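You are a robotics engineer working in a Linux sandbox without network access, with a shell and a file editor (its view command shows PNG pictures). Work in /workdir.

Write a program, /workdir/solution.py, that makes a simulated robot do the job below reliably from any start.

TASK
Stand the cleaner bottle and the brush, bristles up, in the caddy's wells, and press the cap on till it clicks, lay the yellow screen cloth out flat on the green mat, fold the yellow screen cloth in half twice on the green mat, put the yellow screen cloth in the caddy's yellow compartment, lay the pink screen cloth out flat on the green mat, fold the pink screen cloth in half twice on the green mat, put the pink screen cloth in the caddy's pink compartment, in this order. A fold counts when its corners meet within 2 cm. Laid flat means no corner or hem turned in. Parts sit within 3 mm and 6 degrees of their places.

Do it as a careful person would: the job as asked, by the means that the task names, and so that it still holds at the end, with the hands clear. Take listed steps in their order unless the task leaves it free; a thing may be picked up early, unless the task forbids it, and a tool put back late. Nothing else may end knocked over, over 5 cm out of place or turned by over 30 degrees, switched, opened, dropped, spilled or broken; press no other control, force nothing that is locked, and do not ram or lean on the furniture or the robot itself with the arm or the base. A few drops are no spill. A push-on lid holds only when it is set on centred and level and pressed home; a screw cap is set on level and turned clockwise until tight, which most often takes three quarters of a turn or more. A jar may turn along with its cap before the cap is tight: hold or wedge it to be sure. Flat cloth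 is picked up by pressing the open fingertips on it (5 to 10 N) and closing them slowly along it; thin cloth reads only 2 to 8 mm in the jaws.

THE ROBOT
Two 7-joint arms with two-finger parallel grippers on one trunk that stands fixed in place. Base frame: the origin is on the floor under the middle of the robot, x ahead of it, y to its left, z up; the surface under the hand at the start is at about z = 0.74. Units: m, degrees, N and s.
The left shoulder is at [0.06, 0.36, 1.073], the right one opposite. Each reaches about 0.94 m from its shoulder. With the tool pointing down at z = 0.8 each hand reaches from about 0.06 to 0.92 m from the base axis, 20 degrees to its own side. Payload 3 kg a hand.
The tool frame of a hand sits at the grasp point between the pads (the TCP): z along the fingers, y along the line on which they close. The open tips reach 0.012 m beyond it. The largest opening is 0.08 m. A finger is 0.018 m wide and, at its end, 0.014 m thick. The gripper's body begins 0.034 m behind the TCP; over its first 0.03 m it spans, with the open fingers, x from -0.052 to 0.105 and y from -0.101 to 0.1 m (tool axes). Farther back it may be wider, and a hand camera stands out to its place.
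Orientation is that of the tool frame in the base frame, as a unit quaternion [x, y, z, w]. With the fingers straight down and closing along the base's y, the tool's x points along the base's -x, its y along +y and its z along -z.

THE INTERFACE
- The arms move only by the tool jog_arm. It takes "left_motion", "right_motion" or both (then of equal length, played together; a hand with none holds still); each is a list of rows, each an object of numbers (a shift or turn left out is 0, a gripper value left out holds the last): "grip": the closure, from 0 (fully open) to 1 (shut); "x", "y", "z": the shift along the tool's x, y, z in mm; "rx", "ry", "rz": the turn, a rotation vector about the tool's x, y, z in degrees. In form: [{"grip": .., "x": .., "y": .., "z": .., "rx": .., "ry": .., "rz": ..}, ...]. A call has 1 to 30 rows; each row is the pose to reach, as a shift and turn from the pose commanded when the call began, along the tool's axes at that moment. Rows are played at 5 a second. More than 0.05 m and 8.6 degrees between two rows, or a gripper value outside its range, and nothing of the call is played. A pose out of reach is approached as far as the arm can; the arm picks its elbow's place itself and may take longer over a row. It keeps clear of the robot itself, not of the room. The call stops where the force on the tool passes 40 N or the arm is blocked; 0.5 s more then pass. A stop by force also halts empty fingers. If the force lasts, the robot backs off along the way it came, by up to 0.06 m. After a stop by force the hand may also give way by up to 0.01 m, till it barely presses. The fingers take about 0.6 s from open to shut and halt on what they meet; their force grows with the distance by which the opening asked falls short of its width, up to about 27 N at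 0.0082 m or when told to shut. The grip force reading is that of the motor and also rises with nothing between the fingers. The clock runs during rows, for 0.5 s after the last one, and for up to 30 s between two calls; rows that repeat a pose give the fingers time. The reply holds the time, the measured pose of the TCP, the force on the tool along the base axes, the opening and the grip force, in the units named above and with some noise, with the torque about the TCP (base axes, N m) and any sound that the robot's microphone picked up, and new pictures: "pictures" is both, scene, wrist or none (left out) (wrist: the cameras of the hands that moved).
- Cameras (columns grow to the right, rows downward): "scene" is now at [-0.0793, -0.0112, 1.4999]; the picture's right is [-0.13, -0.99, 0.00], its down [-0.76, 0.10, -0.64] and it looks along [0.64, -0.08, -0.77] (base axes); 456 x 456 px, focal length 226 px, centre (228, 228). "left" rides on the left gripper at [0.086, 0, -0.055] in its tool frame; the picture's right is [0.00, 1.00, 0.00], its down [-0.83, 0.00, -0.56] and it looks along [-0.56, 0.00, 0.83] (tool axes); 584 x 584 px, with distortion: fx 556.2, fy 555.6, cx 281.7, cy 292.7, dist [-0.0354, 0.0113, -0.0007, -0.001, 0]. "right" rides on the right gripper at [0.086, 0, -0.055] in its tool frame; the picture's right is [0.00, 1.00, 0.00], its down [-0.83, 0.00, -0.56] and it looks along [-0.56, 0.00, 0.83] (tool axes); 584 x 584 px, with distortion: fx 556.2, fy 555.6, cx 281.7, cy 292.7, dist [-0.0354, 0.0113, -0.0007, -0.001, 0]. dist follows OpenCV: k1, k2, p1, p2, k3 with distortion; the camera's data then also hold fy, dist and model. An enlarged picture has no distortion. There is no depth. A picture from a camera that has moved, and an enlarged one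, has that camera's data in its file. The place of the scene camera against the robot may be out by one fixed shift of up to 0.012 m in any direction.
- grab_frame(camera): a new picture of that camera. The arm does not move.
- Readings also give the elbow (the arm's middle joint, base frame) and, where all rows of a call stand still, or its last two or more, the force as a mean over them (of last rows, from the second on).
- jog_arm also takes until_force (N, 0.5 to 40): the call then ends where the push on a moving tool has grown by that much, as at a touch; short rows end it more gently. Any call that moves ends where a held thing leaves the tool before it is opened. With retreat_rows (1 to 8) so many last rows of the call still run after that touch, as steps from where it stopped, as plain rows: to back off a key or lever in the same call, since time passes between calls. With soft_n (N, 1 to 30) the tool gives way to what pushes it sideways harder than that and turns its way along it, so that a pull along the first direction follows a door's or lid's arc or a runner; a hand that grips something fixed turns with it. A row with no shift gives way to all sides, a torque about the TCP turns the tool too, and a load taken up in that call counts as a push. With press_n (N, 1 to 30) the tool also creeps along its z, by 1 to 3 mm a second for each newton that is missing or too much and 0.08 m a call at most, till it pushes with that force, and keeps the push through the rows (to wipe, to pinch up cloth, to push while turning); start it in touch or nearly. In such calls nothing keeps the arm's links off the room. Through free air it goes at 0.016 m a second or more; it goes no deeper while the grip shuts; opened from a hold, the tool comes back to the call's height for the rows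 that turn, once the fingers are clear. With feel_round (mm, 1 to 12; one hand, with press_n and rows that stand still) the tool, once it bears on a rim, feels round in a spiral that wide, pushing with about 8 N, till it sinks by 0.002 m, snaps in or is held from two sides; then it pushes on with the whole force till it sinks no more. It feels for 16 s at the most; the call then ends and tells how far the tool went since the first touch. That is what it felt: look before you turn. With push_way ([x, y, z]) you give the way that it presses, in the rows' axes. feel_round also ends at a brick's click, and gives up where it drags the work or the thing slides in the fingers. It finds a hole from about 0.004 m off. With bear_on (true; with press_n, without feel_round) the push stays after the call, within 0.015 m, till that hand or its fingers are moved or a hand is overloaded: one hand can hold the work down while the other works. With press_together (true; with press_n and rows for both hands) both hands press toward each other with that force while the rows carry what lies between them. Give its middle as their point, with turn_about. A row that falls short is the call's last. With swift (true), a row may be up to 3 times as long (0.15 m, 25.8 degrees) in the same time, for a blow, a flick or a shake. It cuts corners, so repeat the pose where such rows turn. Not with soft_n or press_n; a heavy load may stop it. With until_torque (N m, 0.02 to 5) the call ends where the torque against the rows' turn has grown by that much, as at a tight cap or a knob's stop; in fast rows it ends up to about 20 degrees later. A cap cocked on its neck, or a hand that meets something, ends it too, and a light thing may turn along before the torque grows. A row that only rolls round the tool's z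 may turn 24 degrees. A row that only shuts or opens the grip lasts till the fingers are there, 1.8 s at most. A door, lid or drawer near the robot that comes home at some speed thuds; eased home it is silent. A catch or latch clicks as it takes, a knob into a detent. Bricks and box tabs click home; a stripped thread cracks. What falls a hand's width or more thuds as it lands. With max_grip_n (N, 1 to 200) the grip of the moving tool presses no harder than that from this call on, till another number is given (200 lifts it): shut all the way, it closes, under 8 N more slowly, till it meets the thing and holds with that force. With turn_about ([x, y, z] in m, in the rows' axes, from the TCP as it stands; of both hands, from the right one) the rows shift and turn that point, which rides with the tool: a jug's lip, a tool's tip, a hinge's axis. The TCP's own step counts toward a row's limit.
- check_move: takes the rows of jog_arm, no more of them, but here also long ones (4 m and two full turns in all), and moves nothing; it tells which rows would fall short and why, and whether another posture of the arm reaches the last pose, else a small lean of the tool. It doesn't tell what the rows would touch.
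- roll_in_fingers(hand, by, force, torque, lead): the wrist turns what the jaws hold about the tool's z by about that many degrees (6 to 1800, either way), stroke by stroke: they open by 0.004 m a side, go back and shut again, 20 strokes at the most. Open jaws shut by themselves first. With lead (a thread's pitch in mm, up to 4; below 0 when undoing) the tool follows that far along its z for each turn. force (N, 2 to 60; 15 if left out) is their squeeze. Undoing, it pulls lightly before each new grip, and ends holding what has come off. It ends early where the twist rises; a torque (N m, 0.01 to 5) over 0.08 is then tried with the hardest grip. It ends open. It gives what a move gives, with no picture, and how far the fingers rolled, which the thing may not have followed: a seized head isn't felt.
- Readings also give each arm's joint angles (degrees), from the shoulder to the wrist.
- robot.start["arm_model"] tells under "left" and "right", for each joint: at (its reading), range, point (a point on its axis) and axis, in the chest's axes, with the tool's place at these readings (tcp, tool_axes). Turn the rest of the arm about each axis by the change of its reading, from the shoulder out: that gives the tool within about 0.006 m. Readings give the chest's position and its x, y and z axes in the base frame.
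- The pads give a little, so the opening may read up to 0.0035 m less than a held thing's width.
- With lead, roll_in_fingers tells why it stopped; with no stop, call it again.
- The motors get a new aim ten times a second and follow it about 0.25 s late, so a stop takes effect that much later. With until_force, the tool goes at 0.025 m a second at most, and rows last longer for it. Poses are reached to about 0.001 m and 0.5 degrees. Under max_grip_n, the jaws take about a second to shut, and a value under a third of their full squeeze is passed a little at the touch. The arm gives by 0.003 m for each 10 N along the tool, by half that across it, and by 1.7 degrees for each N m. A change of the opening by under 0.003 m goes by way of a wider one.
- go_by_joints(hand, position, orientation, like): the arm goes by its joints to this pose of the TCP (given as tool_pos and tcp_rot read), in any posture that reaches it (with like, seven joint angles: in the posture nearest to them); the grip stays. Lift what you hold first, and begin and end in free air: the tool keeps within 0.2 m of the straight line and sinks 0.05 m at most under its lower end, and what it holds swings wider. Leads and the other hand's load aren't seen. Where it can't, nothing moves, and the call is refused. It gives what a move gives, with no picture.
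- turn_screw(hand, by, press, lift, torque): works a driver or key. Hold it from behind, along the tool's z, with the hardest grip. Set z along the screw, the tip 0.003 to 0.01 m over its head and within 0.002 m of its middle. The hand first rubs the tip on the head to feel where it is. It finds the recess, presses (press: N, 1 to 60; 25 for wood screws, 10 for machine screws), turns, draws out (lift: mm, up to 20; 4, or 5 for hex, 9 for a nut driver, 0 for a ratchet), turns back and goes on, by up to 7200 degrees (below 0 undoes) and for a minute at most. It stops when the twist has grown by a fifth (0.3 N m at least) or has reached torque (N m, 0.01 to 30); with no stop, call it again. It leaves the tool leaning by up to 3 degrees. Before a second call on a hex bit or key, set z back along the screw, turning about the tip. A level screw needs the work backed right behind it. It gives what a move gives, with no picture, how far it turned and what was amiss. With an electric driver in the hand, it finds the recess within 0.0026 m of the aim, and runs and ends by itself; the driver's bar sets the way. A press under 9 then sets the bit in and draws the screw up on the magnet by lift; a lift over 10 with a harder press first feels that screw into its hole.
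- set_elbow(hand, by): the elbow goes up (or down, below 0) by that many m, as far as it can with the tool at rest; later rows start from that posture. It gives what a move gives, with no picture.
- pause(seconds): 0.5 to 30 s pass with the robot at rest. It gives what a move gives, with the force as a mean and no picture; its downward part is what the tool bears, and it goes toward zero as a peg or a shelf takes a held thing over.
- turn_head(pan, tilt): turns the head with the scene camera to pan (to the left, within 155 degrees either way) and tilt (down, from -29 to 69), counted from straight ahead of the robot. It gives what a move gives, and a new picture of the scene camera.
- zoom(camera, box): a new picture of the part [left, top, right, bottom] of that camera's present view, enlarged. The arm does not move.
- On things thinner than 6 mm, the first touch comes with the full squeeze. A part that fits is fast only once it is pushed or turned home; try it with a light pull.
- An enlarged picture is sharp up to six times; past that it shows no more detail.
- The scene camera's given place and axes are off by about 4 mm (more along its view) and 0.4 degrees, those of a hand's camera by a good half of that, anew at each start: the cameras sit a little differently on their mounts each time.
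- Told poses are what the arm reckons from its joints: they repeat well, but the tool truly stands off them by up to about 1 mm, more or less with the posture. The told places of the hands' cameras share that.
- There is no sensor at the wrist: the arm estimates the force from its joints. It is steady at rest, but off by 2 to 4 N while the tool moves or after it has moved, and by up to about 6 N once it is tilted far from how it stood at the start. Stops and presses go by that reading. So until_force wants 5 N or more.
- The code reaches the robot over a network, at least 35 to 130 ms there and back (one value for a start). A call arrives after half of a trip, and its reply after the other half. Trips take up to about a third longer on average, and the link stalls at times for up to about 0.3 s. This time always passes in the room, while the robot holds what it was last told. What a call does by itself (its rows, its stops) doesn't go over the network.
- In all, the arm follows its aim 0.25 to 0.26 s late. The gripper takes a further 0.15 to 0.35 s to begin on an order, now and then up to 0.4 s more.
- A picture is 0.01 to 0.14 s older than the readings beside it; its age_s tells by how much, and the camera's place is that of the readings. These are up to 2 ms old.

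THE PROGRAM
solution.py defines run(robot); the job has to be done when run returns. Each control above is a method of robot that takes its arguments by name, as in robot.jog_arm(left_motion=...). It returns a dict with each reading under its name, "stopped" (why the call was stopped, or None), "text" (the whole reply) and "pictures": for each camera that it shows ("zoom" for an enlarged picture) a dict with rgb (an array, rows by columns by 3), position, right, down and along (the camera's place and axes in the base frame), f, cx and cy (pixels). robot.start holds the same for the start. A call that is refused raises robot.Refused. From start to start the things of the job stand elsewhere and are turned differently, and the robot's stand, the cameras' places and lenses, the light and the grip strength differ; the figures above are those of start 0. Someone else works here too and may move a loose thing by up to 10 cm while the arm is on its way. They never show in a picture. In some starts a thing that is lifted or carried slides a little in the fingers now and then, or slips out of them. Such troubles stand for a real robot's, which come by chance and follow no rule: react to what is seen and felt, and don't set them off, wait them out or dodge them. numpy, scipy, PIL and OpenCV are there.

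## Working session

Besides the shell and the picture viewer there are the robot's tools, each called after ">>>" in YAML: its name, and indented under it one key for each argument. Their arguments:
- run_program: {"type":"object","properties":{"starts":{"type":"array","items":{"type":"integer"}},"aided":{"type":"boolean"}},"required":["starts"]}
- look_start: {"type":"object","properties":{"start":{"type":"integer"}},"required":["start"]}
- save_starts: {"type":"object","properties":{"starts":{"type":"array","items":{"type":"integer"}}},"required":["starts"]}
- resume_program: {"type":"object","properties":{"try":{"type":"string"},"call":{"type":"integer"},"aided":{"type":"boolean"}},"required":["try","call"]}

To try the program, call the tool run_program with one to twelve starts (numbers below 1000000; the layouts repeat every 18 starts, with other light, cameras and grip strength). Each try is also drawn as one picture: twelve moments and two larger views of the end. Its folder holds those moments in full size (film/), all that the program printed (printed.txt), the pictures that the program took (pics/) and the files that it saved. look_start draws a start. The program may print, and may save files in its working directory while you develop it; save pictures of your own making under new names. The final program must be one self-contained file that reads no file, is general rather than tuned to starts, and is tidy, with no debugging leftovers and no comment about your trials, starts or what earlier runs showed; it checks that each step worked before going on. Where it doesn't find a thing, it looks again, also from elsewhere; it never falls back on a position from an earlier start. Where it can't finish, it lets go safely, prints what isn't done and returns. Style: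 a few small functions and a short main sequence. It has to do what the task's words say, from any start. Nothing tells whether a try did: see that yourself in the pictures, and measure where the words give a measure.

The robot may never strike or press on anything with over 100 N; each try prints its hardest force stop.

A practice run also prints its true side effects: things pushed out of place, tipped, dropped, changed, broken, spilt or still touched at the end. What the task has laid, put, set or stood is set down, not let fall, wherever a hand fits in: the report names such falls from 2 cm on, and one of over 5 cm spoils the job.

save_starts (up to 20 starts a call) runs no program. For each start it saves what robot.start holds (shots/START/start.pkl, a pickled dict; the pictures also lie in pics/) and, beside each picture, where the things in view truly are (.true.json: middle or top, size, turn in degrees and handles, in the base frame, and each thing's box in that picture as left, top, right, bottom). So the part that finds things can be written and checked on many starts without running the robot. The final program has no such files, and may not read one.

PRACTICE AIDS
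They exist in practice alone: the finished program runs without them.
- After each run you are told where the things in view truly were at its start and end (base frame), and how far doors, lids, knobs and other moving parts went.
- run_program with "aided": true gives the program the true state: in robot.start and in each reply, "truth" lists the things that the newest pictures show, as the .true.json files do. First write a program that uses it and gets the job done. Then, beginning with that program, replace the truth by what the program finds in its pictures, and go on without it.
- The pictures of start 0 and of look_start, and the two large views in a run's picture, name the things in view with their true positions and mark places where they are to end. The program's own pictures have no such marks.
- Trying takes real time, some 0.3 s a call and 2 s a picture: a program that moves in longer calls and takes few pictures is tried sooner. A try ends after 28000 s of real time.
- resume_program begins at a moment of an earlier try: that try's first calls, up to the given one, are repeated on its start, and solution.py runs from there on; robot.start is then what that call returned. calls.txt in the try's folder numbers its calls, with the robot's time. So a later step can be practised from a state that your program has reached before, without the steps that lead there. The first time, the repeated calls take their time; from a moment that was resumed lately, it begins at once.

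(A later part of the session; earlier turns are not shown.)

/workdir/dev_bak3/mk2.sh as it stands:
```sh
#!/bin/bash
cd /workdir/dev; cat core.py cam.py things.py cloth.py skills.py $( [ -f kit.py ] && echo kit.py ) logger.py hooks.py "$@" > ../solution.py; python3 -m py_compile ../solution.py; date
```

```bash
cd /workdir; ls; ls dev; wc -l dev/*.py; cat dev/mk2.sh; cat dev/core.py
```

```text
__pycache__
dev
dev_bak3
pics
runs
shots
solution.py
start0
view
an1.py
an2.py
an3.py
blank.png
cam.py
cloth.py
core.py
corners.py
devlib.py
e1.py
e2.py
e3.py
e4.py
e5.py
e6.py
e7.py
e8.py
e9.py
f1.py
f2.py
f3.py
fold.py
g1.py
grid.sh
h1.py
h2.py
hooks.py
k0.py
k1.py
k2.py
k3.py
kit.py
known.py
known_gen.py
lib0.py
logger.py
mk.sh
mk2.sh
mock.py
notes.py
off.py
prim0.py
rep.py
seq.py
sheet.py
showlog.py
skills.py
things.py
vis0.py
    25 dev/an1.py
    26 dev/an2.py
    14 dev/an3.py
   104 dev/cam.py
   159 dev/cloth.py
   114 dev/core.py
     7 dev/corners.py
   109 dev/devlib.py
    36 dev/e1.py
    57 dev/e2.py
    18 dev/e3.py
    28 dev/e4.py
    83 dev/e5.py
    68 dev/e6.py
    25 dev/e7.py
    11 dev/e8.py
    13 dev/e9.py
    21 dev/f1.py
    21 dev/f2.py
    48 dev/f3.py
    70 dev/fold.py
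    12 dev/g1.py
    25 dev/h1.py
    13 dev/h2.py
    54 dev/hooks.py
    26 dev/k0.py
    20 dev/k1.py
    20 dev/k2.py
    17 dev/k3.py
   130 dev/kit.py
    18 dev/known.py
     2 dev/known_gen.py
   122 dev/lib0.py
    26 dev/logger.py
    60 dev/mock.py
     9 dev/notes.py
    20 dev/off.py
    68 dev/prim0.py
    10 dev/rep.py
    11 dev/seq.py
    14 dev/sheet.py
    15 dev/showlog.py
   356 dev/skills.py
   135 dev/things.py
    57 dev/vis0.py
  2297 total
#!/bin/bash
cd /workdir/dev; cat core.py cam.py things.py cloth.py skills.py fold.py kit.py logger.py hooks.py "$@" > ../solution.py; python3 -m py_compile ../solution.py; date
from collections import namedtuple
from itertools import combinations, permutations, product

import numpy as np
import cv2
from scipy.ndimage import gaussian_filter1d, map_coordinates, maximum_filter1d
from scipy.optimize import minimize
from scipy.spatial.transform import Rotation as Rot

TABLE = 0.74
TOUCH = TABLE + 0.0125      # TCP height at which the fingertips meet the mat
SIDE = {'left': 1, 'right': -1}
KEEP = float('nan')
GIVE = 0.00035      # of a pressing arm, in m per N


class Failed(Exception):
    """A step that could not be done."""


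def unit(v):
    return v / (np.linalg.norm(v, axis=-1, keepdims=True) + 1e-12)


def cross(a, b):
    return a[..., 0] * b[..., 1] - a[..., 1] * b[..., 0]


def perp(v):
    return np.array([-v[1], v[0]])


def heading(v):
    return np.degrees(np.arctan2(v[1], v[0]))


def towards(angle):
    return np.array([np.cos(np.radians(angle)), np.sin(np.radians(angle))])


def wrap(angle, middle=0.0, period=360.0):
    return (angle - middle + period / 2) % period - period / 2 + middle


def dist(a, b):
    return float(np.linalg.norm(np.asarray(a)[:2] - np.asarray(b)[:2]))


def attitude(yaw, pitch=0.0, roll=0.0):
    """Fingers down, the hand camera looking towards yaw; pitch leans the hand over to the camera's side."""
    return Rot.from_euler('ZYX', [yaw, -pitch, roll], degrees=True) * Rot.from_quat([0, 1, 0, 0])


class Arms:
    """Moves the hands through poses (x, y, z, yaw, pitch, roll) in the base frame."""

    def __init__(self, robot):
        self.robot, self.state = robot, robot.start
        self.aims = {hand: self.measured(hand) for hand in SIDE}

    def measured(self, hand):
        turn = Rot.from_quat(self.state[hand + '_tcp_rot']) * Rot.from_quat([0, 1, 0, 0]).inv()
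        yaw, pitch, roll = turn.as_euler('ZYX', degrees=True)
        return np.array([*self.state[hand + '_tool_pos'], wrap(yaw, -80 * SIDE[hand]), -pitch, roll])

    def pose(self, hand):
        return self.aims[hand].copy()

    def width(self, hand):
        return self.state[hand + '_width']

    def play(self, paths, openings=None, **options):
        """One call through a pose a row. Rows count from the commanded pose, so that is kept track of."""
        for hand, path in paths.items():
            origin, back = self.aims[hand][:3], attitude(*self.aims[hand][3:]).inv()
            steps = [(*back.apply(q[:3] - origin) * 1000, *(back * attitude(*q[3:])).as_rotvec(degrees=True)) for q in path]
            rows = options[hand + '_motion'] = [dict(zip(('x', 'y', 'z', 'rx', 'ry', 'rz'), map(float, s))) for s in steps]
            for row, opening in zip(rows, (openings or {}).get(hand, ())):
                row.update({} if opening is None else {'grip': float(np.clip(1 - opening / 0.08, 0, 1))})
        self.state = self.robot.jog_arm(**{name: value for name, value in options.items() if value is not None})
        for hand in SIDE:
            aim, now = np.array(paths[hand][-1] if hand in paths else self.aims[hand]), self.measured(hand)
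            if 'press_n' in options or options.get('pictures') or hand not in paths:
                aim[:3] = now[:3] - (0, 0, GIVE * options.get('press_n', 0) * (hand in paths))
            astray = np.linalg.norm(aim[:3] - now[:3]) > 0.009 or abs(aim[3:] - now[3:]).max() > 2
            self.aims[hand] = now if astray or self.state['stopped'] and hand in paths else aim
        return self.state

    def move(self, goals, speed=0.23, smooth=1, opening=None, pictures=None, **options):
        """goals: hand -> waypoints, KEEP or a missing value holding the last. smooth averages rows against swinging."""
        ways, most = {}, max(map(len, goals.values()))
        for hand, points in goals.items():
            way = [self.pose(hand)]
            for point in [*points, *[()] * (most - len(points))]:
                q = np.r_[point, [KEEP] * (6 - len(point))]
                way.append(np.where(np.isnan(q), way[-1], q))
            ways[hand] = np.array(way)
        steps = [np.diff(way, axis=0) for way in ways.values()]
        seconds = np.max([np.maximum(np.linalg.norm(d[:, :3], axis=1) / speed, np.linalg.norm(d[:, 3:], axis=1) / 38)
                          for d in steps], axis=0)
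        knots = np.r_[0, np.cumsum(seconds + 1e-6)]
        times = np.linspace(0, knots[-1], int(np.ceil(knots[-1] / 0.2)) + 1)[1:]
        paths, still = {}, 2 if pictures else 0
        for hand, way in ways.items():
            path = np.array([np.interp(times, knots, column) for column in way.T]).T
            path = np.vstack([way[:1]] * (smooth - 1) + [path] + [way[-1:]] * (smooth - 1 + still))
            paths[hand] = np.array([path[i:i + smooth].mean(axis=0) for i in range(len(path) - smooth + 1)])
        count = len(times) + smooth - 1 + still
        for first in range(0, count, 30):
            reply = self.play({hand: path[first:first + 30] for hand, path in paths.items()}, dict.fromkeys(paths, [opening] * 30),
                              pictures=pictures if first + 30 >= count else None, **options)
            if reply['stopped']:
                break
        return reply
```

```bash
cd /workdir; cat dev/skills.py
```

```text
# ---------------------------------------------------------------- the work place

REACH = 0.79
SHOULDER = {hand: np.array([0.06, 0.36 * side]) for hand, side in SIDE.items()}


def view_pose(centre, height, yaw, pitch=-30):
    """The hand pose whose camera looks at a point of the table from that height."""
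    turn = attitude(yaw, pitch)
    along = turn.apply([-0.56, 0, 0.83])
    camera = np.array([*centre[:2], TABLE]) + along * height / along[2]
    return (*(camera - turn.apply([0.086, 0, -0.055])), yaw, pitch, 0)


def in_reach(hand, point):
    return 0.24 < dist(point, SHOULDER[hand]) < REACH and point[0] > 0.27


def pair(middle, angle, gap, z, pitch=0):
    """Poses of two hands side by side, cameras outward, the pair facing angle."""
    return {hand: (*(middle + side * towards(angle + 90) * gap / 2), z, angle - 90 * side, pitch, 0)
            for hand, side in SIDE.items()}


def in_turn(*pairs):
    return {hand: [poses[hand] for poses in pairs] for hand in SIDE}


def pair_angle(left, right):
    return wrap(heading(np.subtract(left[:2], right[:2])) - 90)


def lean(gap):
    """Hands that work close together lean apart."""
    return float(np.clip((0.16 - gap) * 250, 0, 15))


class Bench(Arms):
    """The arms together with what has been found out about the work place."""

    errors = {}     # of the hand cameras' mounts
    mat = None      # near edge, far edge, left edge
    caddy = None    # x, y, and the heading from the yellow to the pink compartment
    other = None    # outline of the cloth that waits its turn

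    def picture(self, hand):
        return corrected(self.state['pictures'][hand], self.errors.get(hand, np.zeros(6)))

    def calibrate(self, centre):
        views = []
        for turn, height, pitch in ((50, 0.3, 0), (0, 0.47, -8), (-50, 0.3, 0)):
            self.move({hand: [view_pose(centre, height, turn - 90 * side, pitch)] for hand, side in SIDE.items()},
                      smooth=2, opening=0.08, pictures='wrist')
            views += [(hand, self.state['pictures'][hand]) for hand in SIDE]
        self.errors = mount_errors(views, centre)

    def find_bearings(self):
        """Finds the mat and the caddy with the head's camera, then more closely with those of the hands."""
        pic = self.state['pictures']['scene']
        for pan in (0, -25, 25, None):
            self.mat = mat_bounds(pic, (0.65, 0), 0.75)
            self.caddy, match = caddy_pose(pic, (0.65, -0.15), 0.5)
            if self.mat is not None and match > 0.25:
                break
            if pan is None:
                raise Failed('the mat and the caddy are not to be seen')
            self.move({hand: [(0.45, 0.6 * side, 1.1)] for hand, side in SIDE.items()})
            pic = self.robot.turn_head(pan=pan, tilt=48)['pictures']['scene']
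        near, right, _ = self.room()
        self.calibrate(np.array([near + 0.15, right + 0.14]))
        end = ((self.mat[0] + self.mat[1]) / 2, self.mat[2] - 0.2)
        self.move({'left': [view_pose(end, 0.6, -90)], 'right': [self.rest_pose('right')]}, pictures='wrist')
        closer = mat_bounds(self.picture('left'), end, 0.33)
        if closer is not None:
            self.mat = np.where(abs(closer - self.mat) < 0.04, closer, self.mat)

    def look_at_caddy(self, first_yaw=90):
        """Finds the caddy anew with the right hand's camera, and gives the picture."""
        for yaw, height in ((first_yaw, 0.44), (90, 0.58), (45, 0.58)):
            self.move({'right': [view_pose(self.caddy, height, yaw, -10)]}, opening=0.08, pictures='wrist')
            pic = self.picture('right')
            caddy, match = caddy_pose(pic, self.caddy, 0.3)
            if match > 0.4:
                self.caddy = caddy
                return balanced(pic, caddy)
        raise Failed('the caddy is not to be seen')

    def well(self, part):
        return in_caddy(self.caddy, part.well)

    def caddy_corners(self, margin=0.0):
        return in_caddy(self.caddy, rectangle((0, 0), 0.195 + margin, 0.128 + margin))

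    def room(self):
        """The free part of the mat: its near, right and left bounds."""
        return max(self.mat[0] + 0.02, 0.38), self.caddy_corners()[:, 1].max() + 0.04, self.mat[2] - 0.16

    def placed(self, figure):
        """The shift that brings a figure into the free part of the mat, as near to both arms as may be."""
        near, right, left = self.room()
        low, high = np.min(figure, axis=0), np.max(figure, axis=0)
        return np.array([near - low[0], max(right - low[1], min(-(low[1] + high[1]) / 2, left - high[1]))])

    def rest_pose(self, hand):
        y = self.room()[1] - 0.2 if hand == 'right' else self.room()[1] + 0.35
        return (0.45, y, 1.03, -90 * SIDE[hand], 0, 0)

    def cloth_outlines(self, name, centre, height):
        """Outlines of a colour beside the caddy, and whether the largest is seen whole."""
        self.move({'left': [view_pose(centre - np.array([0, 0.1 * height]), height, -90)], 'right': [self.rest_pose('right')]},
                  opening=0.08, pictures='wrist')
        pic = self.picture('left')
        self.plan = plan = Plan(pic, centre, 0.36, TABLE + 0.002)
        mask = cv2.morphologyEx(colour(plan.rgb, name), cv2.MORPH_CLOSE, np.ones((3, 3), np.uint8))
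        cv2.fillPoly(mask, [plan.pixels(self.caddy_corners(-0.005))], 0)
        found = [evened(outline) for outline in plan.outlines(mask)[:1] if abs(area(outline)) > 0.003]
        if not found:
            return None, False
        u, v = project(pic, np.c_[found[0], np.full(len(found[0]), TABLE)]).T
        across = abs(u - pic['cx'])
        return found[0], not np.any((across > 274) | (v < 6) | (v > 576) | ((v > 420) & (across > 188)))

    def find_cloth(self, name, guess, height=0.52):
        near, right, left = self.room()
        others = [np.array([x, y]) for y in (left, right + 0.15) for x in (near + 0.28, near + 0.1)]
        centre, ring = np.asarray(guess), None
        for _ in range(6):
            centre = np.array([np.clip(centre[0], 0.42, 0.74), centre[1]])
            ring, whole = self.cloth_outlines(name, centre, height)
            if whole:
                break
            height = 0.58
            if ring is None and not others:
                break
            centre = others.pop(0) if ring is None else (ring.min(axis=0) + ring.max(axis=0)) / 2
        if ring is None:
            raise Failed(f'the {name} cloth is not to be seen')
        return ring

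    def can_pinch(self, hand, spot):
        fingers = [spot.at + towards(spot.across) * offset for offset in (-0.04, 0, 0.04)]
        if not (in_reach(hand, spot.at) and in_reach(hand, spot.at + spot.shift)):
            return False
        if not all(self.mat[0] - 0.012 < x < self.mat[1] + 0.012 and y < self.mat[2] + 0.02 for x, y in fingers):
            return False
        blocks = [self.caddy_corners(0.008)] + ([] if self.other is None else [self.other])
        return all(cv2.pointPolygonTest(block.astype(np.float32), tuple(map(float, p)), True) < -0.012
                   for block in blocks for p in fingers)

    def can_hold(self, spots):
        left, right = spots['left'].at, spots['right'].at
        angle, gap = pair_angle(left, right), dist(left, right)
        yaws = [wrap(spots[hand].across + 90, angle - 90 * side, 180) for hand, side in SIDE.items()]
        twist = max(abs(yaw - angle + 90 * side) for yaw, side in zip(yaws, SIDE.values()))
        return (abs(angle) < (62 if gap > 0.2 else 50) and gap > 0.095 + 0.002 * twist
                and all(abs(yaw + 80 * side) < 90 for yaw, side in zip(yaws, SIDE.values()))
                and all(self.can_pinch(hand, spot) for hand, spot in spots.items()))


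# ---------------------------------------------------------------- handling cloth

def slide(bench, shifts, first, last, step, force, late=None):
    """Presses the fingertips on the cloth and takes them from one opening to another, each hand shifting along."""
    ends = {hand: bench.pose(hand)[:2] + shift for hand, shift in shifts.items()}
    firsts = dict.fromkeys(shifts, first)
    for _ in range(3):
        counts = {hand: int(abs(last - opening) / step + 0.5) for hand, opening in firsts.items()}
        waits = {hand: 5 + P['lead'] * (hand == late) for hand in shifts}
        rows = np.arange(max(counts[hand] + waits[hand] for hand in shifts) + 2)
        paths, openings = {}, {}
        for hand, end in ends.items():
            pose, parts = bench.pose(hand), np.clip((rows - waits[hand]) / max(counts[hand], 1), 0, 1)
            paths[hand] = np.array([[*(pose[:2] + part * (end - pose[:2])), *pose[2:]] for part in parts])
            if dist(end, pose) < 0.001 * counts[hand]:
                paths[hand][-2::-2, 3] += 0.6      # a row without any motion would wait for the fingers
            openings[hand] = [None] * waits[hand] + list(np.linspace(firsts[hand], last, counts[hand] + 1)[1:])
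        if not bench.play(paths, openings, press_n=force, max_grip_n=200, pictures=P.get('slidepics'))['stopped']:
            break
        firsts, late = {hand: bench.width(hand) for hand in shifts}, None
        if all(abs(opening - last) < 0.005 for opening in firsts.values()):
            break


def squeeze(bench, hands, rise):
    """Eases the fingertips off the mat, shuts them and lifts. Cloth that is squeezed and pressed at once rears up."""
    eased = {hand: np.r_[bench.pose(hand)[:2], bench.measured(hand)[2] + 0.003, bench.pose(hand)[3:]] for hand in hands}
    paths = {hand: [pose + (0, 0, rise * part, 0, 0, 0) for part in (0, 0, 0, 0.3, 1)] for hand, pose in eased.items()}
    for openings in ([None, 0], [0], [0]):
        if not bench.play(paths, dict.fromkeys(hands, openings), max_grip_n=P['grip'], pictures=P.get('slidepics'))['stopped']:
            break


def holding(bench, hands):
    return [hand for hand in hands if bench.width(hand) > 0.0009]


def pinch(bench, spots, span=SPAN, force=7, rise=0.025, step=0.008, ajar=0.013, late=None):
    """Presses the open fingertips on the cloth, closes them slowly and lifts a little. True if every hand has cloth."""
    angle, pitch = 0, 0
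    if len(spots) == 2:
        angle, pitch = pair_angle(spots['left'].at, spots['right'].at), lean(dist(spots['left'].at, spots['right'].at))
    goals = {hand: [bench.rest_pose(hand)] for hand in SIDE}
    for hand, spot in spots.items():
        yaw = wrap(spot.across + 90, angle - (90 if len(spots) == 2 else 80) * SIDE[hand], 180)
        goals[hand] = [(*spot.at, TOUCH + 0.07, yaw, pitch, 0)]
    bench.move(goals, opening=span, max_grip_n=200)
    if any(dist(bench.pose(hand), spot.at) > 0.006 for hand, spot in spots.items()):
        return False
    bench.move({hand: [(*spot.at, TOUCH + 0.008)] for hand, spot in spots.items()}, speed=0.16)
    slide(bench, {hand: spot.shift * (1 - ajar / span) for hand, spot in spots.items()}, span, ajar, step, force, late)
    squeeze(bench, spots, rise)
    return len(holding(bench, spots)) == len(spots)


def smooth_out(bench, shifts, span, force):
    """Opens the fingers while they press on the cloth, which spreads what they had pinched up, and lifts them."""
    slide(bench, shifts, 0, span, span / 5, force)
    bench.move({hand: [(KEEP, KEEP, TOUCH + 0.08)] for hand in shifts})


def put_back(bench, spots, span=SPAN):
    if all(dist(bench.pose(hand), spot.at + spot.shift) < 0.02 and bench.pose(hand)[2] < TOUCH + 0.05
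           for hand, spot in spots.items()):
        bench.move({hand: [(KEEP, KEEP, TOUCH + 0.005)] for hand in spots}, speed=0.08)
        smooth_out(bench, {hand: -spot.shift for hand, spot in spots.items()}, span, 7)


def let_down(bench):
    """Sets down whatever still hangs from a hand."""
    near, right, left = bench.room()
    for hand in holding(bench, [hand for hand in SIDE if bench.width(hand) < 0.03]):
        other = 'left' if hand == 'right' else 'right'
        x, y = near + 0.12, right + (0.34 if hand == 'left' else 0.06)
        bench.move({hand: [(KEEP, KEEP, 1.1), (x, y - 0.25 * SIDE[hand], 1.1), (x, y, TOUCH + 0.012)],
                    other: [(KEEP, KEEP, 1.1), bench.rest_pose(other), ()]}, smooth=3)
        bench.move({hand: [()]}, opening=0.06)
        bench.move({hand: [(KEEP, KEEP, TOUCH + 0.08)]})


def drag_out(bench, ring, first, last, skip=0):
    """Lifts the cloth by one tip and draws it along the mat from first to last, so that a corner trails."""
    middle = ring.mean(axis=0)
    ranked = sorted(tips(ring), key=lambda tip: -tip.corner - 4 * dist(tip.at, middle))
    spots = [spot for tip in ranked for spot in tip_spots(tip)] + [edge_spot(ring, i) for i in range(0, len(ring), 20)]
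    choices = [(hand, spot) for hand in SIDE for spot in spots if bench.can_pinch(hand, spot)]
    if not choices:
        raise Failed('no part of the cloth can be reached')
    hand, spot = choices[skip % len(choices)]
    show(bench, {hand: spot}, 'drag')
    if not pinch(bench, {hand: spot}):
        put_back(bench, {hand: spot})
        return False
    if hand == 'right':
        let_down(bench)
        return True
    over = middle if in_reach(hand, middle) else spot.at
    bench.move({hand: [(*over, 1.0), (*over, 1.16), (*first, 1.16, -90)]}, smooth=4)
    bench.move({hand: [(*(first + 0.36 * (last - first)), 1.04), (*(first + 0.87 * (last - first)), 0.81),
                       (*last, TOUCH + 0.01)]}, speed=0.19, smooth=3)
    bench.move({hand: [()]}, opening=0.06)
    bench.move({hand: [(KEEP, KEEP, TOUCH + 0.08)]})
    return True


def lay_course(bench, hold, gap, top):
    """Where a held cloth is laid: the pair's angle, the way of the drag, its length and end, and the cloth's middle."""
    held = pair_angle(hold.spots['left'].at, hold.spots['right'].at)
    way = -1 if hold.body is None or hold.body @ towards(held) > 0 else 1
    side = SIDE.get(hold.corner_hand, 1)
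    courses = []
    for angle in (35 * side, 0) if hold.corner_hand and hold.length < 0.17 else (0,):
        ahead, across = way * towards(angle), side * towards(angle + 90)
        if hold.body is None:
            figure = [across * (gap / 2 + 0.03), -across * (gap / 2 + 0.03), ahead * 0.07, -ahead * 0.22]
        else:
            corner = across * (gap / 2 + 0.014) + ahead * 0.07
            figure = [corner - a * across - b * ahead for a in (0, min(gap + 0.07, SIZE)) for b in (0, SIZE)]
        end = bench.placed(figure)
        runs = [run for run in np.arange(0.1, top - TABLE, 0.01)
                if all(in_reach(hand, pose) for back in (0, run) for hand, pose in pair(end - ahead * back, angle, gap, 0).items())]
        courses.append((angle, ahead, max(runs, default=0.1), end, end + (np.min(figure, axis=0) + np.max(figure, axis=0)) / 2))
    return max(courses, key=lambda course: min(course[2], 0.27))


def spread(bench, hold):
    """Lifts the cloth in two hands, pulls it taut and lays it down with its body trailing. Gives its new middle."""
    if not pinch(bench, hold.spots):
        note(bench, 'MISS', bench.width('left'), bench.width('right'))
        put_back(bench, hold.spots)
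        return None
    left, right = bench.pose('left')[:2], bench.pose('right')[:2]
    gap = dist(left, right)
    pitch, top = lean(gap), 1.04 if hold.length > 0.22 and hold.body is not None else 1.1
    angle, ahead, run, end, middle = lay_course(bench, hold, max(gap, hold.length), top)
    start, over = end - ahead * run, (left + right) / 2 + (0 if hold.body is None else 0.08 * hold.body)
    bench.move(in_turn(pair(over, pair_angle(left, right), gap, 0.97, pitch), pair(start, angle, gap, top, pitch)), smooth=4)
    if len(holding(bench, SIDE)) == 2:
        bench.move(in_turn(pair(start, angle, max(gap, hold.length) + 0.05, top, pitch)), speed=0.025, until_force=5)
    note(bench, 'gap', round(gap, 3), round(dist(bench.pose('left'), bench.pose('right')), 3), 'run', round(run, 2), bench.width('left'), bench.width('right'))
    gap = dist(bench.pose('left'), bench.pose('right')) - 0.006
    low = TOUCH + P['h']
    course = [(run, top), (0.66 * run, TABLE + 0.72 * (top - TABLE)), (0.08, 0.81), (0.03, low), (0, low)]
    def tilted(poses, t): return {hand: (*pose[:5], t * SIDE[hand] * np.sign(ahead @ towards(angle))) for hand, pose in poses.items()}
    if len(holding(bench, SIDE)) == 2:
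        bench.move(in_turn(*[tilted(pair(end - ahead * back, angle, gap, z, pitch), P['tilt'] * (z < 0.85)) for back, z in course]), speed=0.16, smooth=4, pictures=P['pics'])
    if len(holding(bench, SIDE)) < 2:
        note(bench, 'LOST', bench.width('left'), bench.width('right'))
        let_down(bench)
        return middle
    steps = [tilted(pair(end - ahead * P['back'], angle, gap, TOUCH + 0.003 + P['tilt'] * 0.00015, pitch), P['tilt'])]
    if P['tilt']: steps.append(pair(end - ahead * (P['back'] - 0.003), angle, gap, TOUCH + 0.002, pitch))
    bench.move(in_turn(*steps), speed=0.04, pictures=P['pics'])
    note(bench, 'down', bench.pose('left')[:2].round(3).tolist(), bench.pose('right')[:2].round(3).tolist(), ahead.round(2).tolist())
    smooth_out(bench, {hand: ahead * 0.05 for hand in SIDE}, 0.08, 5)
    return middle


def lay_flat(bench, name, guess, rounds=8):
    """Opens the cloth out step by step. Gives its outline once it lies flat."""
    near, right, left = bench.room()
    misses, crossed = 0, False
    for step in range(rounds + 1):
        ring = bench.find_cloth(name, guess)
        found, guess = tips(ring), ring.mean(axis=0)
        seen(bench, name, ring, found)
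        if before_step(bench, name, ring, step == rounds):
            return ring
        holds = [*corner_holds(ring, found), *hem_holds(ring, found), *([] if crossed else cross_holds(ring, found))]
        holds = sorted((hold for hold in holds if hold.worth > 0.11), key=lambda hold: -hold.worth)
        hold = next((hold for hold in holds if bench.can_hold(hold.spots)), None)
        if hold and misses < 2:
            show(bench, hold.spots, f'{"x" if hold.body is None else "h" if hold.corner_hand else "c"}{hold.worth:.1f} {P.get("v", "")}')
            middle = spread(bench, hold)
            misses, guess, crossed = (misses + 1, guess, crossed) if middle is None else (0, middle, hold.body is None)
        elif drag_out(bench, ring, np.array([near + 0.1, right + 0.02]), np.array([near + 0.1, right + 0.44]), misses):
            misses, guess, crossed = 0, np.array([near + 0.1, right + 0.24]), False
        else:
            misses += 1
    return None


def move_aside(bench, name, guess, x=None):
    """Gathers the cloth that has to wait at the mat's far left if it is in the other's way."""
    near, right, left = bench.room()
    x, y = x or min(bench.mat[1] - 0.1, 0.8), bench.mat[2] - 0.085
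    for attempt in range(3):
        ring = bench.find_cloth(name, guess)
        seen(bench, name, ring, tips(ring))
        if attempt == 2 or not np.any((ring[:, 0] < near + 0.33) & (ring[:, 1] < min(right + 0.38, left - 0.04))):
            break
        if drag_out(bench, ring, np.array([x - 0.08, y]), np.array([x + 0.02, y]), attempt):
            guess = np.array([x - 0.04, y])
    show(bench, {}, 'aside')
    return ring
```

```bash
cd /workdir; cat dev/cloth.py dev/fold.py
```

```text
# ---------------------------------------------------------------- reading a cloth's outline

SIZE = 0.295        # side of a cloth
SPAN = 0.056        # opening with which one layer is pinched up
P = dict(lead=5, depth=0.034, roll=4, force=10, offset=0.02, opensteps=5, over=0.01, h=0.018, back=0.0, tilt=15, grip=20, pics=None, kitpics='wrist')
STEP = 0.002        # spacing of an outline's points

Tip = namedtuple('Tip', 'index at edges runs corner')
Spot = namedtuple('Spot', 'at across shift')
Hold = namedtuple('Hold', 'worth spots body corner_hand length')


def area(ring):
    return cross(ring, np.roll(ring, -1, axis=0)).sum() / 2


def evened(outline):
    """The outline smoothed, counter-clockwise and in even steps."""
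    ring = gaussian_filter1d(outline if area(outline) > 0 else outline[::-1], 1.5, axis=0, mode='wrap')
    ring = np.vstack([ring, ring[:1]])
    length = np.r_[0, np.cumsum(np.linalg.norm(np.diff(ring, axis=0), axis=1))]
    return np.array([np.interp(np.arange(0, length[-1], STEP), length, column) for column in ring.T]).T


def stretch_of(ring, first, last):
    way = 1 if last >= first else -1
    return ring[np.arange(first, last + way, way) % len(ring)]


def bow(part):
    """How far the points of a piece of outline lie to the left of its chord."""
    return cross(unit(part[-1] - part[0]), part - part[0])


def straight_run(ring, index, way):
    """How far the outline goes on from a tip without a marked bend."""
    for count in range(16, 220, 2):
        part = stretch_of(ring, index + 8 * way, index + count * way)
        turn = unit(part[-1] - part[-7]) @ unit(part[-1] - part[0])
        if abs(bow(part)).max() > 0.003 + 0.05 * count * STEP or (turn < 0.7 and abs(bow(part)).max() > 0.007):
            break
    return (count - 6) * STEP


def tips(ring):
    """The outline's convex points; corner tells from 0 to 1 how much one looks like a corner of the cloth."""
    def bend(count):
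        before, after = ring - np.roll(ring, count, axis=0), np.roll(ring, -count, axis=0) - ring
        return np.degrees(np.arctan2(cross(before, after), (before * after).sum(axis=1)))
    turn = (bend(6) + bend(11) + bend(16)) / 3
    found = []
    for i in np.flatnonzero((turn > 28) & (turn == maximum_filter1d(turn, 25, mode='wrap'))):
        sides = [stretch_of(ring, i + 9 * way, i + 30 * way) for way in (-1, 1)]
        edges = [unit(side[-1] - side[0]) for side in sides]
        angle = np.degrees(np.arccos(np.clip(edges[0] @ edges[1], -1, 1)))
        meet = sides[0][0] + edges[0] * cross(sides[1][0] - sides[0][0], edges[1]) / (cross(*edges) + 1e-9)
        crooked = sum(abs(bow(side)).max() for side in sides)
        corner = np.exp(-((angle - 90) / 24) ** 2 - (dist(meet, ring[i]) / 0.028) ** 2) / (1 + (crooked / 0.005) ** 2)
        found.append(Tip(i, meet if corner > 0.3 else ring[i], edges, [straight_run(ring, i, way) for way in (-1, 1)], corner))
    return found


def hem_spot(at, inward):
    """A pinch across a hem. The inner finger stands still and the outer one draws the hem towards it."""
    return Spot(at + inward * (SPAN / 2 + P['over']), heading(inward), inward * SPAN / 2)


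def corner_spot(tip, side):
    edge = tip.edges[side]
    return hem_spot(tip.at + 0.014 * edge, perp(edge) * (1 if side else -1))


def edge_spot(ring, index):
    part = stretch_of(ring, index - 8, index + 8)
    return hem_spot(part[8], perp(unit(part[-1] - part[0])))


def tip_spots(tip):
    """Ways to take hold at a tip. Flat cloth only rises between fingers that close along its threads."""
    if tip.corner > 0.3:
        return [corner_spot(tip, side) for side in (0, 1)]
    inward = unit(tip.edges[0] + tip.edges[1])
    return [Spot(tip.at + 0.028 * inward, heading(inward) + 90, np.zeros(2))]


def by_hand(*spots):
    return dict(zip(SIDE, sorted(spots, key=lambda spot: -spot.at[1])))


def on_cloth(ring, spot):
    inner = spot.at + spot.shift * 1.2
    return cv2.pointPolygonTest(ring.astype(np.float32), tuple(map(float, inner)), False) > 0


def corner_holds(ring, found):
    """Two-hand holds at both corners of a hem."""
    for a, b in permutations([tip for tip in found if tip.corner > 0.12], 2):
        hem = stretch_of(ring, a.index, a.index + (b.index - a.index) % len(ring))
        length, waves = len(hem) * STEP, bow(hem)
        if 0.24 < length < SIZE + 0.035 and dist(a.at, b.at) > 0.2 and -0.022 < waves.min() and waves.max() < 0.045:
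            first, second = corner_spot(a, 1), corner_spot(b, 0)
            worth = 3 * np.sqrt(a.corner * b.corner) * np.exp(-((length - SIZE) / 0.05) ** 2) / (1 + np.ptp(waves) / 0.04)
            yield Hold(worth, by_hand(first, second), unit(first.shift + second.shift), None, SIZE - 0.028)


def hem_holds(ring, found):
    """Two-hand holds on a hem: at one of its corners, and as far along it as it lies open."""
    for tip, side in product(found, (0, 1)):
        first, way = corner_spot(tip, side), 2 * side - 1
        if tip.runs[side] < SIZE + 0.02 and on_cloth(ring, first):
            for reach in np.arange(min(tip.runs[side] - 0.025, 0.25), 0.115, -0.02):
                second = edge_spot(ring, tip.index + way * int(reach / STEP))
                spots = by_hand(first, second)
                hand = 'left' if spots['left'] is first else 'right'
                if on_cloth(ring, second):
                    yield Hold((0.1 + 0.9 * tip.corner) * (reach / 0.24) ** 1.5, spots, unit(first.shift), hand, reach)


def cross_holds(ring, found):
    """Two-hand holds at far ends. Opposite corners would only double the cloth into a triangle."""
    for a, b in permutations(found, 2):
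        length = dist(a.at, b.at)
        seconds = tip_spots(b) if length < 0.36 else [edge_spot(ring, b.index + count) for count in (-40, 40)]
        for first, second in product(tip_spots(a), seconds):
            if dist(first.at, second.at) > 0.2:
                yield Hold(min(length, 0.36) * (0.3 + 0.5 * a.corner) * (0.8 + 0.2 * b.corner), by_hand(first, second), None, None, 0.34)


def quad(ring):
    """Corners, counter-clockwise, of the four straight sides that fit an outline."""
    box = cv2.boxPoints(cv2.minAreaRect(ring.astype(np.float32))).astype(float)
    box = box if area(box) > 0 else box[::-1]
    lines = []
    for a, b in zip(box, np.roll(box, -1, axis=0)):
        along = unit(b - a)
        part, depth = (ring - a) @ along / dist(a, b), cross(along, ring - a)
        near = ring[(part > 0.1) & (part < 0.9) & (depth < 0.4 * abs(cross(along, box - a)).max())]
        near = near if len(near) > 5 else np.array([a, b])
        lines.append(cv2.fitLine(near.astype(np.float32) * 1000, cv2.DIST_L1, 0, 0.01, 0.001).ravel())
    return np.array([(p[2:] + p[:2] * cross(q[2:] - p[2:], q[:2]) / cross(p[:2], q[:2])) / 1000
                     for p, q in zip(np.roll(lines, 1, axis=0), lines)])


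def side_lengths(corners):
    return np.linalg.norm(np.roll(corners, -1, axis=0) - corners, axis=1)


def misfit(ring, corners):
    """How far an outline strays from a four-sided figure, a missing corner included."""
    figure = corners.astype(np.float32)
    stray = max(abs(cv2.pointPolygonTest(figure, tuple(map(float, p)), True)) for p in ring[::2])
    return max(stray, *(np.linalg.norm(ring - corner, axis=1).min() for corner in corners))


def lies_flat(ring):
    corners = quad(ring)
    return area(ring) > 0.95 * SIZE ** 2 and misfit(ring, corners) < 0.011 and side_lengths(corners).min() > SIZE - 0.012


# ---------------------------------------------------------------- folding and putting away

HANG = 0.905        # TCP height at which a doubled cloth hangs free
DESCENT = ((0.21, HANG), (0.16, 0.86), (0.03, 0.775), (0, TOUCH + 0.007))       # distance to go and height


def middle_line(corners, side, inset):
    """Pinches at the middles of a side and of the one opposite."""
    a, b = ((corners[k] + corners[(k + 1) % 4]) / 2 for k in (side, side + 2))
    return by_hand(*[Spot(end + way * inset, heading(way) + 90, np.zeros(2))
                     for end, way in ((a, unit(b - a)), (b, unit(a - b)))])


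def fold_course(bench, angle, gap, ways):
    """The way of the drag and the hands' last place that leave a folded cloth in the free part of the mat."""
    courses = []
    for ahead in ways:
        figure = [perp(ahead) * side * (gap / 2 + 0.016) + ahead * depth for side in (1, -1) for depth in (0.035, -0.15)]
        end = bench.placed(figure) + (0.02, 0)
        places = [(hand, pose) for back in (0, DESCENT[0][0]) for hand, pose in pair(end - ahead * back, angle, gap, 0).items()]
        strain = max(max(dist(pose, SHOULDER[hand]) - REACH, 0.3 - pose[0]) for hand, pose in places)
        courses.append((strain, ahead, end))
    return min(courses, key=lambda course: course[0])[1:]


def fold(bench, spots, span, thickness, angle, ways, late=None):
    """Lifts the cloth by its middle line, so that it hangs double, and lays it down. Gives its new middle."""
    if not pinch(bench, spots, span, P['force'], 0.008, 0.005, 0.013 if thickness < 0.002 else 0.016, late) or not all(thickness < bench.width(hand) < 0.009 for hand in SIDE):
        note(bench, 'MISS', bench.width('left'), bench.width('right'))
        put_back(bench, spots, span)
        return None, None
    note(bench, 'held', bench.width('left'), bench.width('right'))
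    left, right = spots['left'].at, spots['right'].at
    gap = dist(left, right)
    ahead, end = fold_course(bench, angle, gap, ways)
    lifted = pair((left + right) / 2, pair_angle(left, right), gap, HANG, lean(gap))
    course = [pair(end - ahead * back, angle, gap, z, lean(gap)) for back, z in DESCENT]
    bench.move(in_turn(lifted, course[0]), speed=0.12, smooth=4, pictures=P['pics'])
    note(bench, 'hang', bench.width('left'), bench.width('right'), ahead.round(2).tolist())
    bench.move(in_turn(*course[1:]), speed=0.1, smooth=4, pictures=P['pics'])
    bench.move({hand: [()] for hand in SIDE}, opening=0.07, pictures=P['pics'])
    bench.move({hand: [(KEEP, KEEP, TOUCH + 0.08)] for hand in SIDE})
    return end - ahead * 0.045, ahead


def stow(bench, name, corners, spine):
    """Takes the folded cloth by the middle of its last fold and lays it into its compartment."""
    k = max(range(4), key=lambda k: (corners[k] + corners[(k + 1) % 4]) @ spine)
    middle, ahead = (corners[k] + corners[(k + 1) % 4]) / 2, -perp(unit(corners[(k + 1) % 4] - corners[k]))
    yaw = wrap(heading(ahead) + 90, 80, 180)
    way = np.sign(towards(yaw - 90) @ ahead)
    span, depth, pitch = 0.06, P['depth'], -12
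    at = middle + ahead * (span / 2 - depth)
    bench.move({'left': [bench.rest_pose('left')], 'right': [(*at, TOUCH + 0.07, yaw, pitch, way * P['roll']), (*at, TOUCH + 0.014)]}, opening=span, max_grip_n=200)
    slide(bench, {'right': -ahead * (span - 0.014) / 2}, span, 0.014, 0.005, 7)
    squeeze(bench, ['right'], 0.004)
    note(bench, 'held', bench.width('right'))
    if bench.width('right') < 0.0025:
        return False
    bench.move({'right': [(*(middle - ahead * 0.07), 0.85, KEEP, KEEP, 0), (*(middle - ahead * 0.12), 0.93)]}, speed=0.1, smooth=3, pictures=P['pics'])
    centre, ahead = in_caddy(bench.caddy, np.add(COMPARTMENTS[name], (0, 0.005))), towards(bench.caddy[2]) * way
    course = [(*(centre + ahead * along), z, bench.caddy[2] + 90) for along, z in
              ((-0.07, 0.93), (-0.07, 0.885), (-0.035, 0.85), (0.03, 0.79), (0.045, FLOOR + 0.021))]
    bench.move({'right': course[:1]}, speed=0.12, smooth=4, pictures=P['pics'])
    bench.move({'right': course[1:]}, speed=0.08, smooth=3, pictures=P['pics'])
    bench.move({'right': [()]}, opening=0.05, pictures=P['pics'])
    bench.move({'right': [(KEEP, KEEP, 0.92)]}, pictures=P['pics'])
    return True
```

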